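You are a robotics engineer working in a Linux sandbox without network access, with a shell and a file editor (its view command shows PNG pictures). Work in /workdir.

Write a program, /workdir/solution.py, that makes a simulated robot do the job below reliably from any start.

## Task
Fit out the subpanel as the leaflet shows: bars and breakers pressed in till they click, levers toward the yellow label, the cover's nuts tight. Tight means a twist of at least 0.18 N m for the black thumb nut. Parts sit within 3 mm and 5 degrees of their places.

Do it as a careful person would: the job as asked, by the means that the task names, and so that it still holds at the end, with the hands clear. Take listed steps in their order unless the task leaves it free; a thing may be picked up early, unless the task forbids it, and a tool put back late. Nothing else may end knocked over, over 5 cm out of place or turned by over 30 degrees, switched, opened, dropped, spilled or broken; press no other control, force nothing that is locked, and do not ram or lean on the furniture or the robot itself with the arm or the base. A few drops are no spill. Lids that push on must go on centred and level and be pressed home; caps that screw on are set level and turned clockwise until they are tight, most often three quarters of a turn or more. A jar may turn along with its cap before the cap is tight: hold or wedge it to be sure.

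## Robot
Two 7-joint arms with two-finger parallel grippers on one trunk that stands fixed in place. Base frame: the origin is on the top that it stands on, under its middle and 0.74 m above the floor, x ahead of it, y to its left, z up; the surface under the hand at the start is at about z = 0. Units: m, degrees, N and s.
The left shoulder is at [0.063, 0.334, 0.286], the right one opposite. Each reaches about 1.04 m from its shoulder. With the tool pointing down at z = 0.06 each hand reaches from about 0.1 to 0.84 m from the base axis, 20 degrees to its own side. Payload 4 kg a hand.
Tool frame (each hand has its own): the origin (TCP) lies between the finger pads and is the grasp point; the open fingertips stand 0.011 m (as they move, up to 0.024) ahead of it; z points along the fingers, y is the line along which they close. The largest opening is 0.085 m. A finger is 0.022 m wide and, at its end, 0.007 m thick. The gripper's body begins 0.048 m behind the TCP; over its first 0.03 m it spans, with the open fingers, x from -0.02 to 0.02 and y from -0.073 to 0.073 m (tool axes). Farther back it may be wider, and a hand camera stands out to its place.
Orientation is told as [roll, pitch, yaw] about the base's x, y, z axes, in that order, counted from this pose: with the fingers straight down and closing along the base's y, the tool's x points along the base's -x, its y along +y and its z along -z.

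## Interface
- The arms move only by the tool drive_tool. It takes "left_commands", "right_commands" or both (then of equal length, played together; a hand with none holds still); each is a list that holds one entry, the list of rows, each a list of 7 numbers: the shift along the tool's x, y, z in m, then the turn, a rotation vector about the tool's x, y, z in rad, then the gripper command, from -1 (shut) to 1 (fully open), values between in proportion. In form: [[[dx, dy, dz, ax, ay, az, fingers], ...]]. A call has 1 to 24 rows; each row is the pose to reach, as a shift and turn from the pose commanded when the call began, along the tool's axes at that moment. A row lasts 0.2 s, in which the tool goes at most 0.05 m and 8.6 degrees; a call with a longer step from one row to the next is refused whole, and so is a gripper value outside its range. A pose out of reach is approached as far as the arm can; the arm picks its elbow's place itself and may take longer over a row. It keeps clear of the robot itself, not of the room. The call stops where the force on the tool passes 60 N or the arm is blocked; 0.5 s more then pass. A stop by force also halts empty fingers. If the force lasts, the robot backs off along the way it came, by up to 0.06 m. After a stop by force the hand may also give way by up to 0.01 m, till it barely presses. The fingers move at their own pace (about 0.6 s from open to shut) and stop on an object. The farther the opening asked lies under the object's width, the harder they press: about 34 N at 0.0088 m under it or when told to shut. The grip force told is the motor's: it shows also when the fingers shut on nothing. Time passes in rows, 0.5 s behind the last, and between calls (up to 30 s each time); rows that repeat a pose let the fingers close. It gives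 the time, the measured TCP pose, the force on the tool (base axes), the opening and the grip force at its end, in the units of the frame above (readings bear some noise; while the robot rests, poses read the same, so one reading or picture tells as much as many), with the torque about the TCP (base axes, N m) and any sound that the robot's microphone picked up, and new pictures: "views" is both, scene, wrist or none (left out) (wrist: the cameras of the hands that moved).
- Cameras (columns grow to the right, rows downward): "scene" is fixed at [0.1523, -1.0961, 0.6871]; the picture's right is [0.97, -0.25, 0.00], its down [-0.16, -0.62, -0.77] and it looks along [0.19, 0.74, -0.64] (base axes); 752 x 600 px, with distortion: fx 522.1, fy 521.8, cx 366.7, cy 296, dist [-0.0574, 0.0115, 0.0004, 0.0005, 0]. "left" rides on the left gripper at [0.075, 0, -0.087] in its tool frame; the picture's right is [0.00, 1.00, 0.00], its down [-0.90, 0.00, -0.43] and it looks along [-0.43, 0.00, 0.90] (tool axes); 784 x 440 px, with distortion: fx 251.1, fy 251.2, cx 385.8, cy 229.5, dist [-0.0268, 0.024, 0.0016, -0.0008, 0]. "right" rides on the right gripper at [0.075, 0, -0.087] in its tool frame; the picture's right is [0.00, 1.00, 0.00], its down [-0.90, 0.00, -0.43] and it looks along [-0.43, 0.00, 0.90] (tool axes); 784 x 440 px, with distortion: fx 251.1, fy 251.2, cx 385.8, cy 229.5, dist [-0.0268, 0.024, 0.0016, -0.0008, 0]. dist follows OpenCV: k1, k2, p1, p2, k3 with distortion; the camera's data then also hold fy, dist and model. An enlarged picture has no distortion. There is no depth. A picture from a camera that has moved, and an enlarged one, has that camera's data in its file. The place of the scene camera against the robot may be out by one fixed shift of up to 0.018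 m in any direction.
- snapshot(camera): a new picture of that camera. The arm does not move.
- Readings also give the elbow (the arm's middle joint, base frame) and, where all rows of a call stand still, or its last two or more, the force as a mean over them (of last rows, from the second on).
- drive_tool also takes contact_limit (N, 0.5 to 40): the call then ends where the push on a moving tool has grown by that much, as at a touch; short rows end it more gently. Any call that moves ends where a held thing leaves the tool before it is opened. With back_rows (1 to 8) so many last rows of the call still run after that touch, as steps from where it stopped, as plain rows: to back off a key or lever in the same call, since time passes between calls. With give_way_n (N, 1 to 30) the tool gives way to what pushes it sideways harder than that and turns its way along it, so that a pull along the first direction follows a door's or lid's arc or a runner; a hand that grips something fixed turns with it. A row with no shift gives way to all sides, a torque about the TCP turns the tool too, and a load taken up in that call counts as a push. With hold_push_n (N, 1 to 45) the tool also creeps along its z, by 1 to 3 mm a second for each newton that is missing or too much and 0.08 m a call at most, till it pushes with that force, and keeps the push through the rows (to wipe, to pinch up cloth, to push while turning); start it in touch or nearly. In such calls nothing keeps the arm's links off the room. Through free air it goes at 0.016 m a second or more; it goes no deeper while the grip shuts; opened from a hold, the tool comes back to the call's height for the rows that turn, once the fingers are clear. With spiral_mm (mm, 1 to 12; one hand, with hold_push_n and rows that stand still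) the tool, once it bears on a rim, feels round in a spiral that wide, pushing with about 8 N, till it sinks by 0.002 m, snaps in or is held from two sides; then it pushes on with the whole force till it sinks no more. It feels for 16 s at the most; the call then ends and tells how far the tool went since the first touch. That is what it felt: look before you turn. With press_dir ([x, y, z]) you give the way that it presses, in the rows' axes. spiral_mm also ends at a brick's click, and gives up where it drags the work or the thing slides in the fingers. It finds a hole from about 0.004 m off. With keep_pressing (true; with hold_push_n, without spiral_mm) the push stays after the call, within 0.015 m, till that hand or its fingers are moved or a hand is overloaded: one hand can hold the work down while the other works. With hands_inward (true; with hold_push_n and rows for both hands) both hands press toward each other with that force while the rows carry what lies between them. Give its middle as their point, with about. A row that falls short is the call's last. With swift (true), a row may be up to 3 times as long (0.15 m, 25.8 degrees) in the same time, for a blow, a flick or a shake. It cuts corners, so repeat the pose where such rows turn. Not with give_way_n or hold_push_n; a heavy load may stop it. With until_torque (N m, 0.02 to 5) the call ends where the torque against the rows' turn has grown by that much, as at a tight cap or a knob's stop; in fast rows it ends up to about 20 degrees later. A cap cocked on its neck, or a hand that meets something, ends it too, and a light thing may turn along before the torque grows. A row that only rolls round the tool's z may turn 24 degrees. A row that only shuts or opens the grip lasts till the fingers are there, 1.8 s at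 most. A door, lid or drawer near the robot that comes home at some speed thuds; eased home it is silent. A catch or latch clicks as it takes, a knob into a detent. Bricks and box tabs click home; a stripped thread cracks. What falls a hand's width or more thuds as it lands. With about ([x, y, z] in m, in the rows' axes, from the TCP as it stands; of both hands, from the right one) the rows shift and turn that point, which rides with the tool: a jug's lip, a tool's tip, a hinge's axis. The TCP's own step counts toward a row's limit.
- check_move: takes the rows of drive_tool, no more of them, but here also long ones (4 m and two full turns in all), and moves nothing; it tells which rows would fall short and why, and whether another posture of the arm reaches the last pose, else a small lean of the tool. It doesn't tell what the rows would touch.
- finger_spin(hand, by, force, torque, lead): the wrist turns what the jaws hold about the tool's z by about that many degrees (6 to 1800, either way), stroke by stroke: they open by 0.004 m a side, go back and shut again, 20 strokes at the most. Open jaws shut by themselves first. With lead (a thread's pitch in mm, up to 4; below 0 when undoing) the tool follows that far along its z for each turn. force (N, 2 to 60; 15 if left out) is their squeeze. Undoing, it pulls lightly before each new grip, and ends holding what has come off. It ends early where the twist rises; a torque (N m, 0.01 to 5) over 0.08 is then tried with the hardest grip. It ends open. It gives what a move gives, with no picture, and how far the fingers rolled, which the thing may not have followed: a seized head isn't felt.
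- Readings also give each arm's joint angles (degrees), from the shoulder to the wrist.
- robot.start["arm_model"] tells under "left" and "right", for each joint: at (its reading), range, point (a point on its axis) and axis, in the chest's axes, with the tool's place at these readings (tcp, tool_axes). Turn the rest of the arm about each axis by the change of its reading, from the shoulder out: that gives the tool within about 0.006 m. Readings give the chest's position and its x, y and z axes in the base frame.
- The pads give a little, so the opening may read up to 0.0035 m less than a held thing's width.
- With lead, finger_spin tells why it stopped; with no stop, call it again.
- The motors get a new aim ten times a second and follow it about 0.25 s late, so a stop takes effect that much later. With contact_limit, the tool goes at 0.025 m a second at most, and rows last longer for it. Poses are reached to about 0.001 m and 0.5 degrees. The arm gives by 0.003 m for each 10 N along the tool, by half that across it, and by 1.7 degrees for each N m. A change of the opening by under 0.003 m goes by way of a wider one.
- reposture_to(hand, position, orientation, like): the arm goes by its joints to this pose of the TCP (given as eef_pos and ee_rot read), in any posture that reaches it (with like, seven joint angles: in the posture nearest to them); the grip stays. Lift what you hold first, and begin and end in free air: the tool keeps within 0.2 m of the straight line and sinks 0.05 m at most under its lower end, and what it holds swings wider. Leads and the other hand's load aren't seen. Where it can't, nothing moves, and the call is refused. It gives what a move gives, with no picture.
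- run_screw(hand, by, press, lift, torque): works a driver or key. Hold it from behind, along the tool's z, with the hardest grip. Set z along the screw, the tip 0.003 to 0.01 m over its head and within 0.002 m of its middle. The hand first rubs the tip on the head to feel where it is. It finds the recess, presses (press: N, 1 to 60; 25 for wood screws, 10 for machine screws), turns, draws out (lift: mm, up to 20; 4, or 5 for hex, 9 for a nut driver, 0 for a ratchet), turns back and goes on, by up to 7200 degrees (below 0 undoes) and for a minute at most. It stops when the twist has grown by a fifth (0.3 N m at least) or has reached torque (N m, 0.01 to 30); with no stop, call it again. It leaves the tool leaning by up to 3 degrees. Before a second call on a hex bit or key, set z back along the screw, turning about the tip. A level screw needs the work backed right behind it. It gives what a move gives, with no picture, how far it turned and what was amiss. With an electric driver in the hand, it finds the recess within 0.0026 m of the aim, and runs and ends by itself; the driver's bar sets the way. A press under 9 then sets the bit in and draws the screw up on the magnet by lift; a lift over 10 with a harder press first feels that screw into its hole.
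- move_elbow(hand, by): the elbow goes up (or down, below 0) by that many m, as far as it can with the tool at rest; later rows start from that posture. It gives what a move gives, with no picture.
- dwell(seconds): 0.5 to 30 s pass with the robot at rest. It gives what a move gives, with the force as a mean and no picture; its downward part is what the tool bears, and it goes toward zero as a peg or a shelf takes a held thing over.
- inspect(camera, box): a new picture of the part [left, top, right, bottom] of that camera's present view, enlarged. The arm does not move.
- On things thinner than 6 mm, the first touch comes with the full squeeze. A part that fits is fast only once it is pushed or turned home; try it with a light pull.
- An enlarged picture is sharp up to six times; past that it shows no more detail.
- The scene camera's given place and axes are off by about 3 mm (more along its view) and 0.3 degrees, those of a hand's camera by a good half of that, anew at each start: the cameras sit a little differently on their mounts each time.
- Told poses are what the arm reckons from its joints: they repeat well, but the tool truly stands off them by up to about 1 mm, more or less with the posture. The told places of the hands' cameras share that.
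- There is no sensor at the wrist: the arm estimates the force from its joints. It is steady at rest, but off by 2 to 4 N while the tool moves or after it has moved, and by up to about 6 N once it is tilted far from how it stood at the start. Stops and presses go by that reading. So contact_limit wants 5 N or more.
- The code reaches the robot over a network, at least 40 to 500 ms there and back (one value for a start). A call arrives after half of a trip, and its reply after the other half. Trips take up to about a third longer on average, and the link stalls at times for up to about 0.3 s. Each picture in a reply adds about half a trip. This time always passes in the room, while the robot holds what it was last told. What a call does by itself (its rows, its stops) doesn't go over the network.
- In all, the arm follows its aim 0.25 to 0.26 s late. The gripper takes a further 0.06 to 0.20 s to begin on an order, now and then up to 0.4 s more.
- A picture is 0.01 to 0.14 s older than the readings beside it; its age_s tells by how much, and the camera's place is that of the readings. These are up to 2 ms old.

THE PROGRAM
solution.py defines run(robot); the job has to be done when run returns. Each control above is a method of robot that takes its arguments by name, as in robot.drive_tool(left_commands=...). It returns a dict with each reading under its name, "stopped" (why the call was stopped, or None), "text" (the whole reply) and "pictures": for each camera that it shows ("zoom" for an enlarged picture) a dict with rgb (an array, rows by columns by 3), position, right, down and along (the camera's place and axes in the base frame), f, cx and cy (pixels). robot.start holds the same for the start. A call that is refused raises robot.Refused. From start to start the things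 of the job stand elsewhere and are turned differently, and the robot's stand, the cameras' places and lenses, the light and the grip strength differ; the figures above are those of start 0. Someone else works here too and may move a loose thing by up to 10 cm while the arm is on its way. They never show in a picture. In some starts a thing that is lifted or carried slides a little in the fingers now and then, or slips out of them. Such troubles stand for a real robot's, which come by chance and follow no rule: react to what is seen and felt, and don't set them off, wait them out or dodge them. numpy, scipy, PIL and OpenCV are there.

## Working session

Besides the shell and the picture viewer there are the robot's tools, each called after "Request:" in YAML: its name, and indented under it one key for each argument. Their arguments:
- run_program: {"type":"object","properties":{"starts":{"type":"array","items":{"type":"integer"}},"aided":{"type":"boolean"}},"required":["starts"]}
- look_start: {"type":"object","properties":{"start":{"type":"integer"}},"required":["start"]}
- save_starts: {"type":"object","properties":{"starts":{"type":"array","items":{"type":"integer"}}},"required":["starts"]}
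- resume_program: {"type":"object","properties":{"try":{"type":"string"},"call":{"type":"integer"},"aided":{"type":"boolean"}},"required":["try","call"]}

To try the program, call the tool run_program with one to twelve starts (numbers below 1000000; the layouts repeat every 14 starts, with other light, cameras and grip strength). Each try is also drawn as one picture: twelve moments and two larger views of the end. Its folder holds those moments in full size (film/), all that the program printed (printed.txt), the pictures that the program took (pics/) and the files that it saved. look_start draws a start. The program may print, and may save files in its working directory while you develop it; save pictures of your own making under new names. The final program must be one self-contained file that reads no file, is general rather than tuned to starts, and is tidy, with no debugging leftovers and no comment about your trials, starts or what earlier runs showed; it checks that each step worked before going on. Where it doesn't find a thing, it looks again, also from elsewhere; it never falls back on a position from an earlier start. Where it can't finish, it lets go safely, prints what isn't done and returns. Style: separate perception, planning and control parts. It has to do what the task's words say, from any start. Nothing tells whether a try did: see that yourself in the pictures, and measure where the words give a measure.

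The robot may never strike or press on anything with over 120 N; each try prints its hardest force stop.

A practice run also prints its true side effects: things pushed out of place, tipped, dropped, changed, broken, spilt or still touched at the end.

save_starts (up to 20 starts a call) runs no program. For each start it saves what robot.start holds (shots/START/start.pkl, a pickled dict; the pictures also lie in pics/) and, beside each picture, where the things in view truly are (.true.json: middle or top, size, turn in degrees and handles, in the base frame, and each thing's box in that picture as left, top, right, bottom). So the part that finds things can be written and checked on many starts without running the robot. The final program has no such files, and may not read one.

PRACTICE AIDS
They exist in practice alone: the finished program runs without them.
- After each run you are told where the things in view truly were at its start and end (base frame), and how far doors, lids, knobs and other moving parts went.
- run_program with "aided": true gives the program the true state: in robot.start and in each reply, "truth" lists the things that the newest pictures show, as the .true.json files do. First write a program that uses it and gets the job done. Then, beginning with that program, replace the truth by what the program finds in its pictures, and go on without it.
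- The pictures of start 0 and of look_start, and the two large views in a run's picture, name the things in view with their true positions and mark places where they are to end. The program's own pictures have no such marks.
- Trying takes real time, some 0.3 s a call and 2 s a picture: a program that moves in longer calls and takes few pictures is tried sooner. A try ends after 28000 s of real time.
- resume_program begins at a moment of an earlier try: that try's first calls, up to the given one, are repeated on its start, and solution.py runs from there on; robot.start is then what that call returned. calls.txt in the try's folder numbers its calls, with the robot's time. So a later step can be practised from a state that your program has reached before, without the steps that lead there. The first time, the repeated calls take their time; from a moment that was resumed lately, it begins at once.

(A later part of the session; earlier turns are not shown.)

Request:
run_program:
  starts: [86,79,80,81,83,84,73,82]

```text
start 86: the program ran to its end; ended at 1278 s after 662 calls; force stops 0; side effects: none; picture: runs/030_start86/film.png
truly, at the start (base frame, m): subpanel housing middle [0.347, 0.179, 0.044], turned -170.0 degrees; cable grommet middle [0.16, 0.658, 0.015], turned -124.0 degrees; cable grommet middle [0.341, 0.514, 0.019], turned 43.0 degrees; subpanel cover middle [0.387, -0.262, 0.015], turned 6.0 degrees; green double breaker middle [0.152, 0.417, 0.033], turned 169.0 degrees; red breaker middle [0.342, 0.424, 0.037], turned -177.0 degrees; yellow breaker middle [0.475, 0.464, 0.037], turned -90.0 degrees; blue breaker middle [0.176, 0.541, 0.033], turned 47.0 degrees; red breaker middle [0.246, 0.683, 0.033], turned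 -5.0 degrees; blue breaker middle [0.475, 0.412, 0.037], turned -90.0 degrees; yellow breaker middle [0.456, 0.56, 0.037], turned -121.0 degrees; white neutral bar middle [0.443, -0.014, 0.012], turned 159.0 degrees; green ground bar middle [0.297, 0.49, 0.016], turned -90.0 degrees; black thumb nut middle [0.39, 0.413, 0.015], turned 160.0 degrees; black thumb nut middle [0.395, 0.334, 0.013], turned -16.0 degrees; cream breaker tray middle [0.376, 0.49, 0.007], turned -90.0 degrees
truly, at the end (base frame, m): subpanel housing middle [0.347, 0.179, 0.044], turned -170.0 degrees; cable grommet middle [0.197, 0.153, 0.056], turned 11.0 degrees; cable grommet middle [0.497, 0.207, 0.056], turned 11.0 degrees; subpanel cover middle [0.347, 0.179, 0.083], turned 10.0 degrees; green double breaker middle [0.422, 0.193, 0.063], turned -169.0 degrees; red breaker middle [0.309, 0.173, 0.063], turned -169.0 degrees; yellow breaker middle [0.359, 0.182, 0.063], turned -170.0 degrees; blue breaker middle [0.284, 0.168, 0.063], turned -170.0 degrees; red breaker middle [0.384, 0.186, 0.063], turned -170.0 degrees; blue breaker middle [0.334, 0.177, 0.063], turned -170.0 degrees; yellow breaker middle [0.259, 0.164, 0.063], turned -169.0 degrees; white neutral bar middle [0.359, 0.115, 0.044], turned -170.0 degrees; green ground bar middle [0.335, 0.244, 0.044], turned -170.0 degrees; black thumb nut middle [0.465, 0.276, 0.085], turned 91.0 degrees; black thumb nut middle [0.228, 0.083, 0.085], turned -11.0 degrees; cream breaker tray middle [0.376, 0.49, 0.007], turned -90.0 degrees
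ol 8 stopped: stopped in row 8 (left hand): the force on the tool changed by as much | heard: None | F [-2.0, 0.1, -3.0] z 118.2 w 26.9 
1128 c596      drive_tool 16 stopped: stopped in row 9 (left hand): the force on the tool changed by as much | heard: None | F [-1.6, -0.4, -1.5] z 113.5 w 26.9 
1128 c596    press True at [-0.3 -0.2 5.2 | 0.2 -0.2 0.1] 
1131 c598 strokes ('left', 0, -270, 180, 58) 
1133 c600    housing p98 [-0.1 -0.0 0.0 | -0.0 0.0 -0.0] 0.90 
1133 c600    seat look p98 0.93 
1133 c600    in seat p98 [0.1 -0.3 6.3 | 0.0 0.0 -0.0] 
1142 c605    stroke False 1 [228.5 82.9 114.4 | -179.9 -0.2 -79.7] F[-5.  3. -1.] T[ 0.06 -0.33  0.05] w26.9 g25 
1150 c608    stroke False 1 [228.3 83.0 114.7 | -179.9 0.1 -79.7] F[-4.6  1.2 -0.3] T[ 0.24 -0.24  0.11] w26.9 g25 
1158 c611    stroke False 1 [228.6 83.0 114.1 | -179.9 0.0 -79.8] F[-6.1  0.9 -0.3] T[ 0.34 -0.37  0.11] w26.9 g25 
1166 c614    stroke False 1 [228.6 83.0 113.1 | -179.8 -0.1 -79.6] F[-5.6  2.4 -2.4] T[ 0.22 -0.36  0.06] w26.9 g25 
1173 c617    stroke False 1 [228.4 82.5 112.8 | -179.8 0.0 -79.9] F[-5.3  0.  -1.1] T[ 0.11 -0.23  0.06] w26.9 g25 
1181 c620    stroke False 1 [228.5 83.1 112.1 | -179.8 -0.1 -79.7] F[-5.4  3.4 -0.8] T[-0.03 -0.31  0.07] w26.9 g24 
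1189 c623    stroke False 1 [228.5 82.6 111.4 | -179.8 -0.2 -79.7] F[-5.2  1.6 -3. ] T[0.   0.02 0.01] w26.9 g25 
1196 c626    stroke False 1 [228.4 83.2 111.8 | 180.0 -0.2 -80.0] F[-6.8  2.9 -1.9] T[ 0.01 -0.5   0.  ] w26.9 g24 
1204 c629    stroke False 1 [228.3 83.0 111.6 | -179.8 0.3 -79.8] F[-4.   4.6 -1.6] T[ 0.02 -0.54  0.09] w26.4 g25 
1212 c632    stroke False 1 [228.5 83.2 110.7 | -179.9 0.0 -79.5] F[-4.   5.6 -2.8] T[ 0.04 -0.28  0.07] w26.4 g24 
1222 c638    stroke False 4 [228.6 82.7 109.9 | -179.9 0.0 -79.9] F[-5.9  3.7 -1.7] T[-0.06 -0.34  0.12] w25.9 g27 
1231 c644    stroke False 4 [228.5 82.7 109.7 | -179.9 0.0 -79.6] F[-6.3  0.9 -1.9] T[ 0.22 -0.11  0.13] w25.6 g22 
1241 c650    stroke True 4 [228.4 82.2 111.1 | -179.9 0.0 -79.3] F[-1.8  0.6  2.7] T[ 0.11 -0.13  0.11] w25.6 g23 
1251 c656    stroke True 4 [228.3 82.3 110.7 | -179.7 0.0 -79.4] F[-2.1  3.1  2.8] T[-0.03  0.05  0.09] w26.4 g27 
1267 c658      finger_spin  stopped: the twist at the wrist rose to the torque asked for | heard: None | F [0.9, -0.8, -1.8] z 108.6 w 40.0 2.0
1268 c660    housing p99 [-0.1 -0.1 -0.0 | -0.0 0.0 -0.2] 0.89 
1268 c660    seat look p99 0.91 
1268 c660    in seat p99 [0.4 -0.8 1.0 | 0.0 0.0 0.0] 
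The subpanel is fitted out.

start 79: the program ran to its end; ended at 1357 s after 632 calls; force stops 0; side effects: none; picture: runs/030_start79/film.png
truly, at the start (base frame, m): subpanel housing middle [0.392, 0.17, 0.044], turned -87.0 degrees; cable grommet middle [0.503, 0.659, 0.015], turned 67.0 degrees; cable grommet middle [0.235, 0.437, 0.019], turned -26.0 degrees; subpanel cover middle [0.352, -0.254, 0.015], turned 12.0 degrees; green double breaker middle [0.131, 0.48, 0.033], turned 55.0 degrees; red breaker middle [0.475, 0.568, 0.037], turned -90.0 degrees; yellow breaker middle [0.462, 0.437, 0.037], turned -152.0 degrees; blue breaker middle [0.324, 0.561, 0.037], turned 161.0 degrees; red breaker middle [0.108, 0.583, 0.033], turned -43.0 degrees; blue breaker middle [0.176, 0.197, 0.033], turned 16.0 degrees; yellow breaker middle [0.361, 0.702, 0.033], turned -55.0 degrees; white neutral bar middle [0.489, -0.077, 0.012], turned -177.0 degrees; green ground bar middle [0.37, 0.462, 0.016], turned 150.0 degrees; black thumb nut middle [0.444, 0.659, 0.011], turned 71.0 degrees; black thumb nut middle [0.139, 0.328, 0.011], turned 54.0 degrees; subpanel leaflet middle [0.678, 0.176, 0.133], turned -91.0 degrees
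truly, at the end (base frame, m): subpanel housing middle [0.392, 0.17, 0.044], turned -87.0 degrees; cable grommet middle [0.382, 0.323, 0.056], turned -86.0 degrees; cable grommet middle [0.401, 0.017, 0.056], turned -87.0 degrees; subpanel cover middle [0.392, 0.17, 0.083], turned 94.0 degrees; green double breaker middle [0.387, 0.246, 0.063], turned -87.0 degrees; red breaker middle [0.389, 0.208, 0.063], turned -87.0 degrees; yellow breaker middle [0.397, 0.081, 0.063], turned -86.0 degrees; blue breaker middle [0.393, 0.157, 0.063], turned -86.0 degrees; red breaker middle [0.394, 0.132, 0.063], turned -87.0 degrees; blue breaker middle [0.396, 0.107, 0.063], turned -87.0 degrees; yellow breaker middle [0.391, 0.183, 0.063], turned -87.0 degrees; green ground bar middle [0.326, 0.166, 0.044], turned 94.0 degrees; black thumb nut middle [0.31, 0.299, 0.085], turned -53.0 degrees; black thumb nut middle [0.474, 0.041, 0.085], turned 7.0 degrees; cream breaker tray middle [0.375, 0.49, 0.007], turned -90.0 degrees
pped: stopped in row 11 (right hand): the force on the tool changed by as mu | heard: None | F [0.7, -0.4, 0.8] z 114.9 w 26.8 
1190 c562      drive_tool 16 stopped: stopped in row 9 (right hand): the force on the tool changed by as muc | heard: None | F [0.5, 0.0, -1.7] z 113.5 w 26.8 
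1190 c562    press True at [-0.0 -0.3 5.1 | -0.1 0.1 -0.1] 
1192 c564 strokes ('right', 0, -30, 180, 55) 
1198 c566    housing p92 [0.1 -1.6 0.9 | -0.0 0.0 0.7] 0.73 
1198 c566    seat look p92 0.93 
1198 c566    in seat p92 [0.2 -0.2 5.9 | -0.0 -0.0 0.0] 
1210 c572    stroke False 1 [473.4 39.9 115.3 | 179.6 -0.1 -116.2] F[-4.4 -3.6  1.1] T[-0.16  0.42  0.12] w26.8 g19 
1218 c575    stroke False 1 [472.9 39.7 114.8 | 179.8 -0.2 -116.5] F[-4.4 -7.  -0.9] T[0.32 0.38 0.  ] w26.8 g19 
1226 c578    stroke False 1 [473.2 39.6 114.2 | 179.8 -0.2 -116.3] F[-2.9 -7.4 -0.5] T[ 0.1   0.46 -0.07] w26.8 g18 
1235 c581    stroke False 1 [473.1 39.9 113.7 | 179.9 -0.2 -116.3] F[-5.3 -5.6  0.2] T[-0.12  0.3  -0.01] w26.8 g18 
1243 c584    stroke False 1 [473.1 39.9 113.3 | 179.7 -0.2 -116.3] F[-5.7 -6.8  0.6] T[ 0.06  0.19 -0.11] w26.8 g18 
1252 c587    stroke False 1 [473.2 39.7 112.7 | 179.9 -0.2 -116.4] F[-3.3 -6.2  0.1] T[ 0.12  0.52 -0.02] w26.8 g18 
1260 c590    stroke False 1 [473.1 39.9 112.4 | -179.9 -0.4 -116.4] F[-3.8 -6.4 -1.8] T[ 0.21  0.37 -0.13] w26.4 g19 
1269 c593    stroke False 1 [473.5 40.5 111.9 | 179.9 -0.1 -116.2] F[-5.  -5.6  0. ] T[ 0.16  0.41 -0.27] w26.0 g18 
1278 c596    stroke False 1 [473.3 40.0 111.2 | 179.7 -0.1 -116.5] F[-6.3 -7.2  0. ] T[ 0.14  0.23 -0.13] w25.6 g17 
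1288 c602    stroke False 4 [473.4 39.9 110.5 | 179.8 -0.3 -116.3] F[-4.8 -7.1 -1.2] T[ 0.25  0.39 -0.12] w25.6 g17 
1299 c608    stroke False 4 [473.3 39.7 110.3 | 179.9 -0.2 -116.3] F[-5.5 -6.3 -0.1] T[ 0.08  0.2  -0.14] w25.6 g17 
1310 c614    stroke False 4 [473.4 40.0 109.8 | 179.9 -0.4 -115.9] F[-3.8 -6.1 -0.3] T[-0.07  0.47 -0.13] w25.6 g17 
1322 c620    stroke True 4 [474.5 42.2 111.2 | 179.9 0.0 -115.5] F[-2.2 -0.4  1.2] T[ 0.08 -0.13  0.15] w26.8 g20 
1332 c626    stroke True 4 [474.4 42.5 111.2 | 180.0 0.0 -115.6] F[-0.7 -0.6 -1. ] T[0.19 0.03 0.11] w26.8 g19 
1349 c628      finger_spin  stopped: the twist at the wrist rose to the torque asked for | heard: None | F [0.2, -1.8, -0.6] z 109.6 w 41.2 21.0
1351 c630    housing p93 [-0.4 1.6 -0.8 | -0.1 -0.0 -0.7] 0.83 
1351 c630    seat look p93 0.91 
1351 c630    in seat p93 [-0.4 0.4 1.3 | 0.0 -0.0 0.0] 
The subpanel is fitted out.

start 80: the program ran to its end; ended at 1191 s after 579 calls; force stops 0; side effects: none; picture: runs/030_start80/film.png
truly, at the start (base frame, m): subpanel housing middle [0.388, -0.296, 0.044], turned 94.0 degrees; cable grommet middle [0.186, -0.09, 0.015], turned -15.0 degrees; cable grommet middle [0.153, -0.013, 0.015], turned 28.0 degrees; subpanel cover middle [0.386, -0.621, 0.015], turned -3.0 degrees; green double breaker middle [0.38, 0.028, 0.037], turned -90.0 degrees; red breaker middle [0.267, 0.291, 0.033], turned -136.0 degrees; yellow breaker middle [0.473, -0.072, 0.033], turned 93.0 degrees; blue breaker middle [0.396, 0.303, 0.033], turned -73.0 degrees; red breaker middle [0.371, 0.14, 0.037], turned 133.0 degrees; blue breaker middle [0.493, 0.183, 0.037], turned -71.0 degrees; yellow breaker middle [0.475, 0.116, 0.037], turned -90.0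 degrees; white neutral bar middle [0.386, -0.621, 0.016], turned -3.0 degrees; green ground bar middle [0.297, 0.09, 0.016], turned -90.0 degrees; black thumb nut middle [0.155, 0.088, 0.011], turned 174.0 degrees; black thumb nut middle [0.157, -0.167, 0.011], turned 3.0 degrees; yellow t-shirt middle [0.66, 0.151, 0.034], its own corners (two of the hem, then the upper outer ends) [[0.682, 0.18, 0.001], [0.671, 0.123, 0.001], [0.692, 0.056, 0.001], [0.616, 0.201, 0.001]], the middle of its top edge [0.656, 0.116, 0.06], 17% lying open
truly, at the end (base frame, m): subpanel housing middle [0.389, -0.295, 0.044], turned 94.0 degrees; cable grommet middle [0.378, -0.143, 0.056], turned -86.0 degrees; cable grommet middle [0.399, -0.448, 0.056], turned -86.0 degrees; subpanel cover middle [0.388, -0.295, 0.083], turned 94.0 degrees; green double breaker middle [0.394, -0.371, 0.063], turned 94.0 degrees; red breaker middle [0.386, -0.257, 0.063], turned 93.0 degrees; yellow breaker middle [0.389, -0.308, 0.063], turned 94.0 degrees; blue breaker middle [0.384, -0.232, 0.063], turned 94.0 degrees; red breaker middle [0.391, -0.333, 0.063], turned 94.0 degrees; blue breaker middle [0.388, -0.283, 0.063], turned 94.0 degrees; yellow breaker middle [0.382, -0.207, 0.063], turned 94.0 degrees; black thumb nut middle [0.472, -0.424, 0.085], turned 124.0 degrees; black thumb nut middle [0.306, -0.167, 0.085], turned -28.0 degrees; brown cover tray middle [0.386, -0.621, 0.007], turned -93.0 degrees
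row 10 (left hand): the force on the tool changed by as muc | heard: None | F [1.1, 0.2, 1.6] z 113.7 w 26.8 
1020 c497      drive_tool 16 stopped: stopped in row 8 (left hand): the force on the tool changed by as much | heard: None | F [1.1, 0.3, 1.7] z 113.7 w 26.8 
1020 c497    press True at [0.5 -0.0 3.6 | -0.0 0.0 -0.1] 
1023 c499 strokes ('left', 0, -315, 180, 56) (1.0s)
1030 c501    housing p83 [-1.0 -1.0 -0.1 | 0.0 -0.0 -0.2] 0.53 
1030 c501    seat look p83 0.93 
1030 c501    in seat p83 [-0.2 1.1 3.9 | -0.0 -0.0 -0.0] 
1041 c507    stroke False 1 [304.5 -167.2 113.7 | 179.8 -0.1 138.6] F[-2.2  4.  -0.3] T[-0.32  0.04  0.21] w26.8 g20 
1049 c510    stroke False 1 [304.8 -167.2 112.7 | 179.9 0.0 138.5] F[-2.4 -0.5 -0.1] T[-0.03  0.1   0.13] w26.8 g20 
1057 c513    stroke False 1 [305.0 -167.2 112.4 | -180.0 -0.4 138.6] F[-2.4  0.2  1.2] T[-0.08  0.06  0.22] w26.8 g20 
1064 c516    stroke False 1 [304.4 -166.9 111.4 | 179.9 -0.2 138.4] F[-5.5  1.6  0.3] T[-0.08 -0.12  0.12] w26.8 g19 
1072 c519    stroke False 1 [305.0 -167.4 111.2 | 179.8 -0.2 138.3] F[-2.  -0.9  0. ] T[-0.03  0.14  0.12] w26.8 g20 
1082 c525    stroke False 4 [304.7 -167.2 110.4 | 179.8 -0.2 138.4] F[-2.4  2.1 -1.5] T[0.   0.17 0.05] w26.8 g20 
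1093 c531    stroke False 4 [305.0 -166.8 110.1 | 180.0 -0.3 138.2] F[-5.   0.6  1.2] T[-0.16  0.2   0.12] w26.8 g19 
1103 c537    stroke False 4 [304.9 -166.7 109.7 | 179.8 -0.2 138.3] F[-4.5  1.6  0.3] T[0.11 0.02 0.14] w26.8 g20 
1114 c543    stroke False 4 [305.3 -167.1 109.0 | 179.7 -0.1 138.8] F[3.  3.2 0.7] T[-0.3   0.42  0.03] w26.8 g19 
1124 c549    stroke False 4 [305.4 -166.9 109.3 | 179.8 0.0 138.4] F[-1.   0.5  0.5] T[-0.13 -0.07  0.02] w26.8 g19 
1134 c555    stroke False 4 [305.2 -166.8 109.2 | 179.8 -0.3 138.5] F[-0.2  1.2  0.9] T[-0.35  0.18  0.1 ] w26.8 g20 
1144 c561    stroke False 4 [305.4 -167.1 108.6 | 179.8 -0.0 138.7] F[-0.2  3.3  0.8] T[-0.05 -0.03  0.11] w26.8 g20 
1153 c567    stroke True 4 [306.0 -167.3 110.6 | 179.7 -0.0 139.1] F[-0.4  2.6  2.9] T[-0.15 -0.01  0.23] w26.8 g20 
1163 c573    stroke True 4 [305.8 -167.2 110.8 | 179.7 -0.3 139.0] F[-1.1  3.4  0.6] T[-0.1   0.1   0.21] w26.8 g19 
1180 c575      finger_spin  stopped: the twist at the wrist rose to the torque asked for | heard: None | F [0.9, 1.5, -0.9] z 110.1 w 40.4 22.0
1182 c577    housing p84 [0.3 -0.2 -0.2 | 0.0 0.0 -0.2] 0.64 
1182 c577    seat look p84 0.93 
1182 c577    in seat p84 [-0.4 0.9 -1.4 | 0.0 -0.0 -0.0] 
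The subpanel is fitted out.

start 81: the program ran to its end; ended at 1433 s after 636 calls; force stops 0; side effects: none; picture: runs/030_start81/film.png
truly, at the start (base frame, m): subpanel housing middle [0.324, 0.161, 0.044], turned -6.0 degrees; cable grommet middle [0.218, 0.643, 0.015], turned -29.0 degrees; cable grommet middle [0.295, 0.342, 0.015], turned -32.0 degrees; subpanel cover middle [0.373, -0.264, 0.015], turned 9.0 degrees; green double breaker middle [0.376, 0.708, 0.033], turned -179.0 degrees; red breaker middle [0.462, 0.71, 0.033], turned 51.0 degrees; yellow breaker middle [0.374, 0.429, 0.037], turned -104.0 degrees; blue breaker middle [0.492, 0.538, 0.037], turned 44.0 degrees; red breaker middle [0.175, 0.411, 0.033], turned 128.0 degrees; blue breaker middle [0.475, 0.412, 0.037], turned -90.0 degrees; yellow breaker middle [0.134, 0.669, 0.033], turned 143.0 degrees; white neutral bar middle [0.209, -0.064, 0.012], turned 164.0 degrees; green ground bar middle [0.338, 0.512, 0.016], turned 174.0 degrees; black thumb nut middle [0.186, 0.482, 0.011], turned -19.0 degrees; black thumb nut middle [0.149, 0.338, 0.011], turned 32.0 degrees; subpanel leaflet middle [0.673, 0.124, 0.133], turned -86.0 degrees
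truly, at the end (base frame, m): subpanel housing middle [0.324, 0.163, 0.044], turned -6.0 degrees; cable grommet middle [0.476, 0.148, 0.056], turned 174.0 degrees; cable grommet middle [0.172, 0.178, 0.056], turned -6.0 degrees; subpanel cover middle [0.325, 0.163, 0.083], turned 174.0 degrees; green double breaker middle [0.248, 0.171, 0.063], turned -5.0 degrees; red breaker middle [0.286, 0.167, 0.063], turned -6.0 degrees; yellow breaker middle [0.413, 0.154, 0.063], turned -6.0 degrees; blue breaker middle [0.337, 0.162, 0.063], turned -6.0 degrees; red breaker middle [0.362, 0.159, 0.063], turned -6.0 degrees; blue breaker middle [0.387, 0.156, 0.063], turned -6.0 degrees; yellow breaker middle [0.312, 0.164, 0.063], turned -6.0 degrees; green ground bar middle [0.318, 0.097, 0.044], turned 174.0 degrees; black thumb nut middle [0.465, 0.223, 0.085], turned -61.0 degrees; black thumb nut middle [0.183, 0.103, 0.085], turned -4.0 degrees; cream breaker tray middle [0.375, 0.49, 0.007], turned -90.0 degrees
in seat p95 [1.1 -0.7 9.5 | 0.0 0.0 -0.0] 
1257 c573    stroke False 1 [464.5 221.4 114.5 | 179.7 -0.9 -171.3] F[-8.5 -1.5 -0.6] T[-0.03 -0.2   0.14] w26.8 g32 
1266 c576    stroke False 1 [463.9 221.4 114.5 | 179.8 -0.7 -171.4] F[-9.7 -2.1  1. ] T[0.59 0.08 0.16] w26.8 g32 
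1274 c579    stroke False 1 [464.4 221.4 113.3 | 179.8 -0.7 -171.5] F[-9.8 -3.5  0. ] T[0.5  0.   0.19] w26.8 g31 
1283 c582    stroke False 1 [464.2 221.4 113.2 | 179.7 -0.6 -171.4] F[-8.3 -4.1 -0.7] T[ 0.47  0.18 -0.03] w26.8 g31 
1291 c585    stroke False 1 [463.6 221.5 112.8 | 179.7 -0.8 -171.6] F[-11.4  -3.6  -0.4] T[0.65 0.   0.04] w26.8 g32 
1300 c588    stroke False 1 [464.0 221.6 112.1 | 179.7 -0.8 -171.3] F[-10.4  -1.6  -1. ] T[ 0.43 -0.11  0.15] w26.8 g31 
1309 c591    stroke False 1 [464.2 221.6 111.7 | 179.7 -0.8 -171.4] F[-12.7  -1.6   0.5] T[ 0.39 -0.11  0.1 ] w26.8 g31 
1317 c594    stroke False 1 [463.9 221.8 111.4 | 179.6 -0.7 -171.6] F[-10.6  -1.9  -1.1] T[0.36 0.02 0.19] w26.8 g31 
1326 c597    stroke False 1 [464.1 221.9 110.6 | 179.5 -0.9 -171.5] F[-12.4  -2.1   0. ] T[ 0.42 -0.17  0.13] w26.8 g32 
1335 c600    stroke False 1 [464.1 222.3 110.5 | 179.7 -0.8 -171.2] F[-11.8  -3.6   0.7] T[ 0.68 -0.16  0.08] w26.8 g31 
1343 c603    stroke False 1 [464.7 222.5 109.8 | 179.4 -0.5 -171.4] F[-10.3   0.8  -1.5] T[ 0.44 -0.27  0.2 ] w26.8 g31 
1352 c606    stroke False 1 [464.7 222.5 109.3 | 179.7 -0.8 -171.0] F[-10.   -3.7  -0.2] T[ 0.7  -0.04  0.17] w26.8 g31 
1360 c609    stroke False 1 [467.5 223.1 110.6 | 179.7 -0.3 -170.5] F[-8.2 -0.2  1.5] T[ 0.36 -0.36  0.37] w26.4 g31 
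1369 c612    stroke False 1 [467.9 223.3 110.5 | 179.8 -0.2 -170.5] F[-5.5  0.1 -1.1] T[ 0.45 -0.13  0.62] w26.4 g28 
1377 c615    stroke False 1 [467.8 223.3 110.0 | 179.7 -0.2 -170.4] F[-4.   0.1 -1.8] T[ 0.29 -0.04  0.58] w26.4 g28 
1386 c618    stroke False 1 [467.6 223.3 109.7 | 179.9 -0.3 -170.3] F[-3.1  0.2  3.7] T[ 0.27 -0.24  0.58] w26.0 g28 
1396 c624    stroke True 4 [467.3 223.4 109.0 | -180.0 -0.3 -170.3] F[-4.3 -0.8  1.5] T[ 0.39 -0.22  0.63] w26.0 g27 
1407 c630    stroke True 4 [467.5 223.3 109.2 | 179.8 -0.4 -170.5] F[-6.8  1.  -0.1] T[ 0.21 -0.11  0.31] w25.6 g28 
1423 c632      finger_spin  stopped: the twist at the wrist rose to the torque asked for | heard: None | F [-0.9, -2.8, -1.2] z 106.4 w 38.8 1.0
1425 c634    housing p96 [0.1 1.3 -0.1 | 0.0 0.0 0.3] 0.85 
1425 c634    seat look p96 0.92 
1425 c634    in seat p96 [1.3 -0.8 3.8 | 0.0 0.0 -0.0] 
The subpanel is fitted out.

start 83: the program ran to its end; ended at 1408 s after 636 calls; force stops 0; side effects: none; picture: runs/030_start83/film.png
truly, at the start (base frame, m): subpanel housing middle [0.241, -0.029, 0.044], turned -87.0 degrees; cable grommet middle [0.438, 0.293, 0.019], turned -56.0 degrees; cable grommet middle [0.332, 0.451, 0.019], turned 174.0 degrees; subpanel cover middle [0.338, -0.374, 0.015], turned 6.0 degrees; green double breaker middle [0.488, 0.088, 0.033], turned -5.0 degrees; red breaker middle [0.459, 0.473, 0.037], turned -111.0 degrees; yellow breaker middle [0.412, 0.556, 0.033], turned -158.0 degrees; blue breaker middle [0.139, 0.254, 0.033], turned 8.0 degrees; red breaker middle [0.27, 0.575, 0.033], turned -86.0 degrees; blue breaker middle [0.527, 0.551, 0.033], turned -44.0 degrees; yellow breaker middle [0.44, 0.181, 0.033], turned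 148.0 degrees; white neutral bar middle [0.338, -0.374, 0.016], turned 6.0 degrees; green ground bar middle [0.157, 0.425, 0.012], turned -8.0 degrees; black thumb nut middle [0.341, 0.352, 0.015], turned -55.0 degrees; black thumb nut middle [0.501, 0.172, 0.011], turned 88.0 degrees; subpanel leaflet middle [0.649, 0.04, 0.133], turned -88.0 degrees
truly, at the end (base frame, m): subpanel housing middle [0.241, -0.028, 0.044], turned -86.0 degrees; cable grommet middle [0.231, 0.124, 0.056], turned -86.0 degrees; cable grommet middle [0.251, -0.182, 0.056], turned 93.0 degrees; subpanel cover middle [0.241, -0.029, 0.083], turned -87.0 degrees; green double breaker middle [0.236, 0.048, 0.063], turned -86.0 degrees; red breaker middle [0.238, 0.01, 0.063], turned -86.0 degrees; yellow breaker middle [0.24, -0.016, 0.063], turned -86.0 degrees; blue breaker middle [0.245, -0.092, 0.063], turned -87.0 degrees; red breaker middle [0.243, -0.066, 0.063], turned -86.0 degrees; blue breaker middle [0.241, -0.041, 0.063], turned -86.0 degrees; yellow breaker middle [0.246, -0.117, 0.063], turned -86.0 degrees; green ground bar middle [0.175, -0.033, 0.044], turned -87.0 degrees; black thumb nut middle [0.323, -0.158, 0.085], turned -174.0 degrees; black thumb nut middle [0.158, 0.101, 0.085], turned -26.0 degrees
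opped in row 12 (left hand): the force on the tool changed by as muc | heard: None | F [0.0, 1.2, 0.5] z 114.8 w 26.9 
1248 c571      drive_tool 16 stopped: stopped in row 8 (left hand): the force on the tool changed by as much | heard: None | F [-0.6, 0.4, -0.4] z 114.4 w 26.9 
1248 c571    press True at [0.1 0.2 5.4 | -0.1 0.2 0.2] 
1250 c573 strokes ('left', 0, -120, 180, 54) (1.2s)
1256 c575    housing p90 [1.3 0.0 -0.7 | -0.1 -0.0 -0.1] 0.88 
1256 c575    seat look p90 0.93 
1256 c575    in seat p90 [-1.1 0.2 6.4 | -0.0 -0.0 0.0] 
1265 c579    stroke False 1 [322.5 -157.8 114.5 | 179.9 0.0 153.2] F[ 0.9  4.5 -2.3] T[-0.41  0.06  0.02] w25.6 g20 
1273 c582    stroke False 1 [322.4 -157.9 114.5 | 179.8 0.1 153.0] F[-1.7  4.3  0.2] T[-0.25 -0.03  0.09] w25.6 g20 
1282 c585    stroke False 1 [322.5 -157.7 113.1 | 179.9 0.1 153.3] F[-3.5  3.8 -0.6] T[-0.55 -0.25 -0.15] w25.6 g25 
1290 c588    stroke False 1 [322.4 -157.8 112.4 | 179.8 -0.0 153.1] F[-0.5  4.2 -0.8] T[-0.52  0.14  0.06] w25.6 g20 
1298 c591    stroke False 1 [322.5 -157.8 112.6 | 179.9 0.0 153.3] F[-0.8  2.9 -0.3] T[-0.34  0.17  0.07] w25.6 g20 
1306 c594    stroke False 1 [322.5 -157.7 111.8 | 179.8 0.0 153.3] F[-0.2  4.3 -0.8] T[-0.55  0.18  0.08] w25.6 g20 
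1314 c597    stroke False 1 [322.1 -157.5 111.5 | 179.9 0.1 153.0] F[-3.1  2.2 -0.6] T[-0.44  0.15 -0.02] w25.6 g20 
1322 c600    stroke False 1 [322.5 -157.6 111.2 | 179.8 0.1 153.2] F[-1.7  2.7 -0.7] T[-0.1   0.3   0.07] w25.6 g20 
1329 c603    stroke False 1 [322.3 -157.4 109.9 | 179.8 0.1 153.3] F[-0.6  2.6 -0.9] T[-0.2   0.09  0.02] w25.6 g20 
1338 c606    stroke False 1 [323.0 -157.8 109.6 | 179.9 0.3 153.4] F[ 1.2 -1.1 -2. ] T[-0.23  0.   -0.01] w25.6 g20 
1348 c612    stroke False 4 [322.7 -157.7 108.9 | 179.8 0.1 153.1] F[ 0.1  3.2 -0.4] T[-0.13 -0.02  0.11] w25.6 g20 
1359 c618    stroke False 4 [322.6 -157.6 108.8 | 179.9 0.0 153.2] F[ 1.3  5.2 -1.2] T[-0.2   0.19  0.08] w25.6 g24 
1370 c624    stroke True 4 [322.8 -157.6 109.5 | 179.8 0.0 153.6] F[0.9 1.9 0.1] T[-0.05  0.12  0.07] w25.6 g20 
1381 c630    stroke True 4 [322.1 -157.4 108.9 | 179.8 -0.3 153.2] F[-1.8  4.6 -0.5] T[-0.31  0.09 -0.01] w25.9 g20 
1397 c632      finger_spin  stopped: the twist at the wrist rose to the torque asked for | heard: None | F [-1.2, 1.7, -0.9] z 108.7 w 40.0 1.0
1399 c634    housing p91 [0.0 0.7 -0.2 | -0.0 0.0 0.0] 0.90 
1399 c634    seat look p91 0.93 
1399 c634    in seat p91 [-1.0 0.6 1.2 | -0.0 0.0 -0.0] 
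The subpanel is fitted out.

start 84: the program ran to its end; ended at 1184 s after 589 calls; force stops 0; side effects: none; picture: runs/030_start84/film.png
truly, at the start (base frame, m): subpanel housing middle [0.356, -0.306, 0.044], turned -72.0 degrees; cable grommet middle [0.24, 0.183, 0.019], turned 121.0 degrees; cable grommet middle [0.18, 0.05, 0.015], turned -41.0 degrees; subpanel cover middle [0.369, -0.667, 0.015], turned 4.0 degrees; green double breaker middle [0.24, 0.271, 0.033], turned -37.0 degrees; red breaker middle [0.405, 0.271, 0.033], turned -38.0 degrees; yellow breaker middle [0.381, 0.122, 0.037], turned 26.0 degrees; blue breaker middle [0.483, 0.18, 0.037], turned 93.0 degrees; red breaker middle [0.146, -0.014, 0.033], turned 68.0 degrees; blue breaker middle [0.456, 0.034, 0.037], turned 32.0 degrees; yellow breaker middle [0.437, -0.057, 0.033], turned -94.0 degrees; white neutral bar middle [0.369, -0.667, 0.016], turned 4.0 degrees; green ground bar middle [0.322, 0.014, 0.016], turned 1.0 degrees; black thumb nut middle [0.158, 0.127, 0.011], turned 18.0 degrees; black thumb nut middle [0.317, 0.059, 0.015], turned 120.0 degrees; red t-shirt middle [0.67, -0.631, 0.034], its own corners (two of the hem, then the upper outer ends) [[0.648, -0.661, 0.001], [0.659, -0.603, 0.001], [0.638, -0.537, 0.001], [0.714, -0.681, 0.001]], the middle of its top edge [0.674, -0.596, 0.06], 17% lying open
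truly, at the end (base frame, m): subpanel housing middle [0.357, -0.305, 0.044], turned -72.0 degrees; cable grommet middle [0.404, -0.451, 0.056], turned -73.0 degrees; subpanel cover middle [0.356, -0.304, 0.083], turned 108.0 degrees; green double breaker middle [0.333, -0.233, 0.063], turned -72.0 degrees; red breaker middle [0.345, -0.269, 0.063], turned -72.0 degrees; yellow breaker middle [0.384, -0.39, 0.063], turned -72.0 degrees; blue breaker middle [0.376, -0.366, 0.063], turned -72.0 degrees; red breaker middle [0.368, -0.342, 0.063], turned -72.0 degrees; blue breaker middle [0.36, -0.317, 0.063], turned -72.0 degrees; yellow breaker middle [0.353, -0.293, 0.063], turned -72.0 degrees; green ground bar middle [0.294, -0.326, 0.044], turned -72.0 degrees; black thumb nut middle [0.468, -0.41, 0.085], turned 179.0 degrees; brown cover tray middle [0.369, -0.667, 0.007], turned -86.0 degrees
d: stopped in row 11 (right hand): the force on the tool changed by as mu | heard: None | F [0.4, -1.6, 1.9] z 115.0 w 25.5 
1026 c513      drive_tool 16 stopped: stopped in row 7 (right hand): the force on the tool changed by as muc | heard: None | F [-0.4, -1.6, 2.2] z 114.9 w 25.5 
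1026 c513    press True at [-0.2 0.4 4.7 | -0.1 -0.1 -0.1] 
1029 c515 strokes ('right', 0, -90, 180, 53) 
1033 c517    housing p88 [-1.1 0.0 0.2 | -0.0 0.0 -0.0] 0.78 
1033 c517    seat look p88 0.93 
1033 c517    in seat p88 [1.0 0.2 4.7 | -0.0 -0.0 -0.0] 
1044 c524    stroke False 1 [467.3 -410.8 113.9 | 179.9 -0.3 -162.9] F[-4.5 -2.6 -1.1] T[0.12 0.28 0.1 ] w26.4 g31 
1052 c527    stroke False 1 [468.5 -410.1 114.0 | -180.0 0.2 -162.8] F[-5.  -1.2 -0.9] T[0.02 0.12 0.13] w26.1 g30 
1061 c530    stroke True 1 [467.7 -410.2 113.2 | 179.9 0.1 -162.8] F[-5.2 -1.6 -0.2] T[0.   0.08 0.11] w25.5 g28 
1069 c533    stroke False 1 [468.5 -409.8 112.7 | 179.9 0.1 -162.6] F[-2.7 -3.4  0.4] T[ 0.25 -0.17  0.13] w25.5 g29 
1077 c536    stroke False 1 [469.0 -409.9 112.7 | 179.7 0.2 -162.6] F[2.4 5.8 0.1] T[-0.06  0.07  0.05] w25.5 g28 
1086 c539    stroke False 1 [469.2 -409.6 111.1 | -180.0 0.5 -162.9] F[-1.1 -3.3 -0.5] T[0.18 0.02 0.15] w25.5 g36 
1093 c542    stroke False 1 [468.9 -409.5 111.2 | -180.0 0.1 -162.7] F[-3.4 -3.5  0.3] T[ 0.31 -0.21 -0.03] w25.5 g28 
1103 c548    stroke False 4 [468.9 -409.4 110.5 | 179.9 0.0 -162.6] F[ 0.8 -1.4 -1.8] T[0.07 0.27 0.07] w25.5 g29 
1112 c554    stroke False 4 [469.1 -409.9 110.1 | 179.9 0.3 -162.3] F[ 0.1  0.4 -0.8] T[ 0.23 -0.05  0.24] w25.5 g29 
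1122 c560    stroke False 4 [468.3 -409.8 109.6 | 179.9 0.0 -162.6] F[-0.5 -2.6 -1.9] T[0.13 0.19 0.09] w25.5 g29 
1133 c566    stroke False 4 [468.9 -409.4 109.1 | 179.8 0.2 -162.4] F[ 1.5 -0.3 -4.5] T[ 0.26 -0.15  0.08] w25.5 g35 
1143 c572    stroke False 4 [468.7 -409.9 109.6 | 179.7 0.4 -162.3] F[ 0.4  1.9 -1.4] T[ 0.33 -0.04  0.2 ] w25.5 g28 
1152 c578    stroke True 4 [468.8 -410.0 110.6 | 179.8 -0.1 -161.9] F[-1.5  0.1  2.7] T[0.1  0.07 0.21] w26.7 g32 
1162 c584    stroke True 4 [469.3 -409.7 112.0 | 179.9 0.2 -162.2] F[-1.6 -0.3 -0.1] T[ 0.37 -0.08  0.3 ] w26.7 g32 
1178 c586      finger_spin  stopped: the twist at the wrist rose to the torque asked for | heard: None | F [-0.3, -1.6, -1.4] z 109.1 w 40.9 2.0
1180 c588    housing p89 [-0.7 0.9 -0.2 | -0.0 -0.0 0.2] 0.74 
1180 c588    seat look p89 0.89 
1180 c588    in seat p89 [1.1 0.6 -0.4 | -0.0 0.0 -0.0] 
The subpanel is fitted out.

start 73: the program ran to its end; ended at 1666 s after 831 calls; force stops 0; side effects: none; picture: runs/030_start73/film.png
truly, at the start (base frame, m): subpanel housing middle [0.346, 0.22, 0.044], turned -91.0 degrees; cable grommet middle [0.043, 0.603, 0.015], turned -112.0 degrees; subpanel cover middle [0.287, -0.211, 0.015], turned 2.0 degrees; green double breaker middle [0.33, 0.478, 0.037], turned -90.0 degrees; red breaker middle [0.239, 0.47, 0.037], turned 37.0 degrees; yellow breaker middle [0.425, 0.514, 0.037], turned -90.0 degrees; blue breaker middle [0.096, 0.521, 0.033], turned 68.0 degrees; red breaker middle [0.4, 0.749, 0.033], turned 8.0 degrees; blue breaker middle [0.333, 0.555, 0.037], turned 176.0 degrees; yellow breaker middle [0.328, 0.735, 0.033], turned 75.0 degrees; white neutral bar middle [0.189, -0.015, 0.012], turned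 160.0 degrees; green ground bar middle [0.206, 0.703, 0.012], turned 143.0 degrees; black thumb nut middle [0.189, 0.609, 0.015], turned 88.0 degrees; black thumb nut middle [0.153, 0.413, 0.011], turned 159.0 degrees; subpanel leaflet middle [0.59, 0.168, 0.133], turned -89.0 degrees; brown cover tray middle [0.287, -0.211, 0.007], turned -88.0 degrees
truly, at the end (base frame, m): subpanel housing middle [0.346, 0.221, 0.044], turned -91.0 degrees; cable grommet middle [0.348, 0.374, 0.056], turned 90.0 degrees; cable grommet middle [0.344, 0.068, 0.056], turned -91.0 degrees; subpanel cover middle [0.346, 0.221, 0.083], turned 89.0 degrees; green double breaker middle [0.347, 0.297, 0.063], turned -91.0 degrees; red breaker middle [0.346, 0.183, 0.063], turned -91.0 degrees; yellow breaker middle [0.346, 0.234, 0.063], turned -91.0 degrees; blue breaker middle [0.346, 0.208, 0.063], turned -90.0 degrees; red breaker middle [0.347, 0.259, 0.063], turned -91.0 degrees; blue breaker middle [0.346, 0.157, 0.063], turned -90.0 degrees; yellow breaker middle [0.345, 0.132, 0.063], turned -91.0 degrees; green ground bar middle [0.28, 0.222, 0.044], turned 89.0 degrees; black thumb nut middle [0.273, 0.356, 0.085], turned -51.0 degrees; black thumb nut middle [0.419, 0.086, 0.085], turned 83.0 degrees; cream breaker tray middle [0.325, 0.54, 0.007], turned -90.0 degrees
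 row 10 (left hand): the force on the tool changed by as muc | heard: None | F [0.9, 0.2, 1.0] z 112.8 w 26.9 
1521 c766      drive_tool 16 stopped: stopped in row 7 (left hand): the force on the tool changed by as much | heard: None | F [0.7, 0.4, 1.0] z 112.8 w 26.9 
1521 c766    press True at [-0.2 -0.6 4.1 | -0.2 0.4 -0.1] 
1524 c768 strokes ('left', 0, -15, 180, 51) (1.0s)
1526 c770    housing p129 [0.2 -0.1 -0.4 | 0.0 0.0 -0.1] 0.93 
1526 c770    seat look p129 0.93 
1526 c770    in seat p129 [-1.1 1.2 6.6 | -0.0 -0.0 -0.0] 
1537 c777    stroke False 1 [416.9 84.3 115.4 | -179.8 -0.1 -106.6] F[-5.9 -1.2 -1.1] T[-0.06  0.22  0.08] w26.9 g33 
1545 c780    stroke False 1 [417.7 84.7 114.2 | -179.6 -0.3 -106.4] F[-4.1 -0.6  0.4] T[-0.15  0.23 -0.02] w26.9 g33 
1553 c783    stroke False 1 [418.0 85.5 113.7 | -179.6 -0.2 -106.5] F[-3.9 -0.5 -1.2] T[0.01 0.01 0.  ] w26.9 g33 
1560 c786    stroke False 1 [418.1 86.3 113.7 | -179.6 -0.2 -106.6] F[-4.7  1.5 -0.1] T[-0.06 -0.01  0.02] w26.9 g33 
1569 c789    stroke False 1 [418.0 85.3 113.2 | -179.5 -0.2 -106.0] F[-2.  -1.4  2.4] T[-0.12 -0.01  0.07] w26.9 g33 
1576 c792    stroke False 1 [418.5 86.2 112.6 | -179.4 0.0 -106.0] F[-0.9  1.   0.8] T[0.09 0.24 0.07] w26.9 g33 
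1584 c795    stroke False 1 [418.4 85.9 112.3 | -179.5 -0.1 -106.0] F[-2.1  3.5  1.9] T[-0.29 -0.11  0.05] w26.9 g33 
1591 c798    stroke False 1 [418.6 86.6 111.3 | -179.4 0.1 -106.2] F[-3.3  1.7 -0.5] T[-0.12  0.06  0.  ] w26.9 g33 
1598 c801    stroke False 1 [418.8 87.0 111.7 | -179.4 0.1 -106.3] F[-1.5  4.2  1.1] T[ 0.06  0.18 -0.06] w26.9 g34 
1606 c804    stroke False 1 [418.6 86.1 110.5 | -179.5 0.0 -106.2] F[-2.2  2.   0. ] T[-0.09 -0.06  0.1 ] w26.9 g33 
1613 c807    stroke False 1 [418.6 86.2 110.5 | -179.3 0.1 -106.5] F[-1.1  2.2  0.4] T[-0.12  0.21  0.08] w26.9 g33 
1622 c813    stroke False 4 [418.7 86.3 109.7 | -179.3 0.0 -106.0] F[-2.1  3.9  0.2] T[-0.07 -0.07  0.12] w26.9 g33 
1632 c819    stroke True 4 [418.9 86.4 110.3 | -179.5 0.0 -105.3] F[-0.5  3.1  2.2] T[-0.14  0.37  0.39] w26.9 g33 
1640 c825    stroke True 4 [418.9 86.3 110.0 | -179.5 -0.2 -105.5] F[-1.8  2.1  2.7] T[-0.07  0.14  0.44] w26.2 g33 
1656 c827      finger_spin  stopped: the twist at the wrist rose to the torque asked for | heard: None | F [-0.2, 1.4, -0.7] z 109.3 w 40.3 0.0
1658 c829    housing p130 [-1.1 1.3 0.4 | 0.0 0.0 0.3] 0.94 
1658 c829    seat look p130 0.93 
1658 c829    in seat p130 [-1.2 1.3 1.0 | -0.0 -0.0 -0.0] 
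The subpanel is fitted out.

start 82: the program ran to its end; ended at 1262 s after 606 calls; force stops 0; side effects: none; picture: runs/030_start82/film.png
truly, at the start (base frame, m): subpanel housing middle [0.376, 0.178, 0.044], turned -92.0 degrees; cable grommet middle [0.206, 0.316, 0.015], turned -96.0 degrees; cable grommet middle [0.201, 0.198, 0.015], turned -122.0 degrees; subpanel cover middle [0.356, -0.253, 0.015], turned 3.0 degrees; green double breaker middle [0.38, 0.428, 0.037], turned -90.0 degrees; red breaker middle [0.475, 0.568, 0.037], turned -90.0 degrees; yellow breaker middle [0.532, 0.294, 0.033], turned 175.0 degrees; blue breaker middle [0.28, 0.438, 0.037], turned 158.0 degrees; red breaker middle [0.363, 0.663, 0.033], turned -119.0 degrees; blue breaker middle [0.482, 0.449, 0.037], turned 22.0 degrees; yellow breaker middle [0.519, 0.672, 0.033], turned 19.0 degrees; white neutral bar middle [0.466, -0.062, 0.012], turned 152.0 degrees; green ground bar middle [0.144, 0.452, 0.012], turned 144.0 degrees; black thumb nut middle [0.305, 0.542, 0.015], turned 51.0 degrees; black thumb nut middle [0.039, 0.455, 0.011], turned -27.0 degrees; cream breaker tray middle [0.375, 0.49, 0.007], turned -90.0 degrees
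truly, at the end (base frame, m): subpanel housing middle [0.377, 0.178, 0.044], turned -92.0 degrees; cable grommet middle [0.381, 0.331, 0.056], turned -92.0 degrees; cable grommet middle [0.373, 0.025, 0.056], turned -91.0 degrees; subpanel cover middle [0.377, 0.179, 0.083], turned -92.0 degrees; green double breaker middle [0.379, 0.254, 0.063], turned -92.0 degrees; red breaker middle [0.378, 0.216, 0.063], turned -92.0 degrees; yellow breaker middle [0.374, 0.089, 0.063], turned -91.0 degrees; blue breaker middle [0.375, 0.115, 0.063], turned -92.0 degrees; red breaker middle [0.376, 0.14, 0.063], turned -91.0 degrees; blue breaker middle [0.376, 0.165, 0.063], turned -91.0 degrees; yellow breaker middle [0.377, 0.191, 0.063], turned -91.0 degrees; black thumb nut middle [0.306, 0.314, 0.085], turned -46.0 degrees; black thumb nut middle [0.447, 0.042, 0.085], turned -94.0 degrees; cream breaker tray middle [0.375, 0.49, 0.007], turned -90.0 degrees
8 stopped: stopped in row 9 (left hand): the force on the tool changed by as much | heard: None | F [-0.3, 0.5, 0.0] z 112.7 w 26.5 
1116 c548      drive_tool 16 stopped: stopped in row 8 (left hand): the force on the tool changed by as much | heard: None | F [-0.7, 0.0, 0.0] z 111.0 w 25.7 
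1116 c548    press True at [0.6 -0.1 4.1 | -0.1 -0.0 0.2] 
1119 c550 strokes ('left', 0, -75, 180, 51) 
1120 c552    housing p92 [0.1 -0.0 -0.3 | -0.0 0.0 -0.0] 0.84 
1120 c552    seat look p92 0.93 
1120 c552    in seat p92 [0.2 0.9 7.7 | -0.0 0.0 -0.0] 
1131 c558    stroke False 1 [445.0 42.1 113.6 | 179.8 -0.5 -167.6] F[-6.9  0.5 -0.2] T[0.12 0.09 0.1 ] w25.7 g24 
1140 c561    stroke False 1 [446.3 42.3 113.3 | 179.9 -0.2 -167.6] F[-4.6 -1.  -0.6] T[ 0.15  0.28 -0.03] w25.7 g30 
1148 c564    stroke False 1 [446.7 42.8 112.4 | 179.9 -0.3 -167.2] F[-5.1 -0.4 -1.3] T[-0.05 -0.02  0.03] w25.7 g24 
1155 c567    stroke False 1 [447.4 42.7 111.9 | 179.9 0.1 -167.2] F[-4.   0.6 -0.7] T[ 0.28 -0.3  -0.08] w25.7 g24 
1163 c570    stroke False 1 [447.2 42.9 111.2 | 179.8 -0.1 -167.5] F[-5.1 -1.8 -0.3] T[ 0.18  0.11 -0.18] w25.7 g29 
1171 c573    stroke False 1 [447.7 43.0 110.4 | 179.9 0.1 -167.1] F[-1.4  1.5 -1.1] T[ 0.09  0.04 -0.11] w25.7 g23 
1178 c576    stroke False 1 [448.0 43.1 110.8 | 179.9 0.1 -167.4] F[-3.1  0.5 -0.4] T[ 0.34 -0.04  0.05] w25.7 g24 
1186 c579    stroke False 1 [448.7 43.2 110.3 | 179.9 0.2 -167.3] F[-1.9  1.6 -0.6] T[ 0.26 -0.1   0.1 ] w25.7 g24 
1193 c582    stroke False 1 [448.3 43.3 109.5 | 179.8 0.2 -167.2] F[-2.3  0.6 -1.4] T[ 0.26 -0.13  0.08] w25.7 g24 
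1201 c585    stroke False 1 [448.1 43.2 108.9 | 179.9 -0.1 -167.3] F[-4.3 -1.8 -5.3] T[ 0.17 -0.26  0.05] w25.7 g24 
1210 c588    stroke False 1 [448.2 43.2 108.8 | 179.8 -0.2 -167.1] F[-1.9  1.8 -5.4] T[-0.01 -0.13 -0.08] w25.7 g24 
1218 c591    stroke False 1 [448.8 43.1 108.0 | 179.8 -0.1 -167.0] F[ 1.4  1.6 -1. ] T[ 0.12 -0.14  0.  ] w25.7 g24 
1226 c594    stroke True 1 [448.5 43.4 110.0 | -179.9 0.0 -166.7] F[-3.3  2.3  1.2] T[ 0.02 -0.04  0.2 ] w26.5 g25 
1236 c600    stroke True 4 [447.3 42.9 108.8 | 179.9 -0.4 -166.5] F[-2.7  1.1  0.8] T[ 0.02 -0.07  0.25] w25.9 g28 
1252 c602      finger_spin  stopped: the twist at the wrist rose to the torque asked for | heard: None | F [-0.5, -1.3, -0.5] z 107.9 w 38.9 0.0
1254 c604    housing p93 [-0.2 1.4 0.5 | -0.0 0.0 0.2] 0.86 
1254 c604    seat look p93 0.91 
1254 c604    in seat p93 [0.2 0.8 1.7 | -0.0 -0.0 0.0] 
The subpanel is fitted out.
```

```bash
cd /workdir; for d in runs/030_*; do echo "#### $d"; grep -nvE "^ *[0-9]+ c[0-9]+ |^        " $d/printed.txt; grep -E "REFUSED|press False|heard: [^N]" $d/printed.txt | grep -vE "heard: (a )?(snap|click)" | cut -c1-220 | head -30; done
```

```text
#### runs/030_start73
90:blue breaker: it slipped out of the fingers
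121:red breaker: it slipped out of the fingers
145:solution.py:2097: UserWarning: Gimbal lock detected. Setting third angle to zero since it is not possible to uniquely determine all angles.
146:  s = say(r, *a, **k)
272:thumb nut: it slipped out of the fingers
295:thumb nut: it lies otherwise than it seemed
299:thumb nut: it lies otherwise than it seemed
339:The subpanel is fitted out.
 483 c260      drive_tool  stopped: stopped in row 1 (left hand): the held thing left the tool; the comman | heard: thud | F [1.3, 1.8, 0.3] z 193.7 w 0.0 
1229 c644      drive_tool 7 stopped: stopped in row 16 (left hand): the held thing left the tool; the comma | heard: thud | F [0.9, 2.2, 1.3] z 96.6 w 0.0 
#### runs/030_start79
266:The subpanel is fitted out.
#### runs/030_start80
248:The subpanel is fitted out.
#### runs/030_start81
276:The subpanel is fitted out.
#### runs/030_start82
266:The subpanel is fitted out.
#### runs/030_start83
223:thumb nut: it is not tight yet
267:The subpanel is fitted out.
#### runs/030_start84
27:green bar: it is not where it was
31:green bar: it lies otherwise than it seemed
257:The subpanel is fitted out.
#### runs/030_start86
39:white bar: it is not where it was
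278:The subpanel is fitted out.
```

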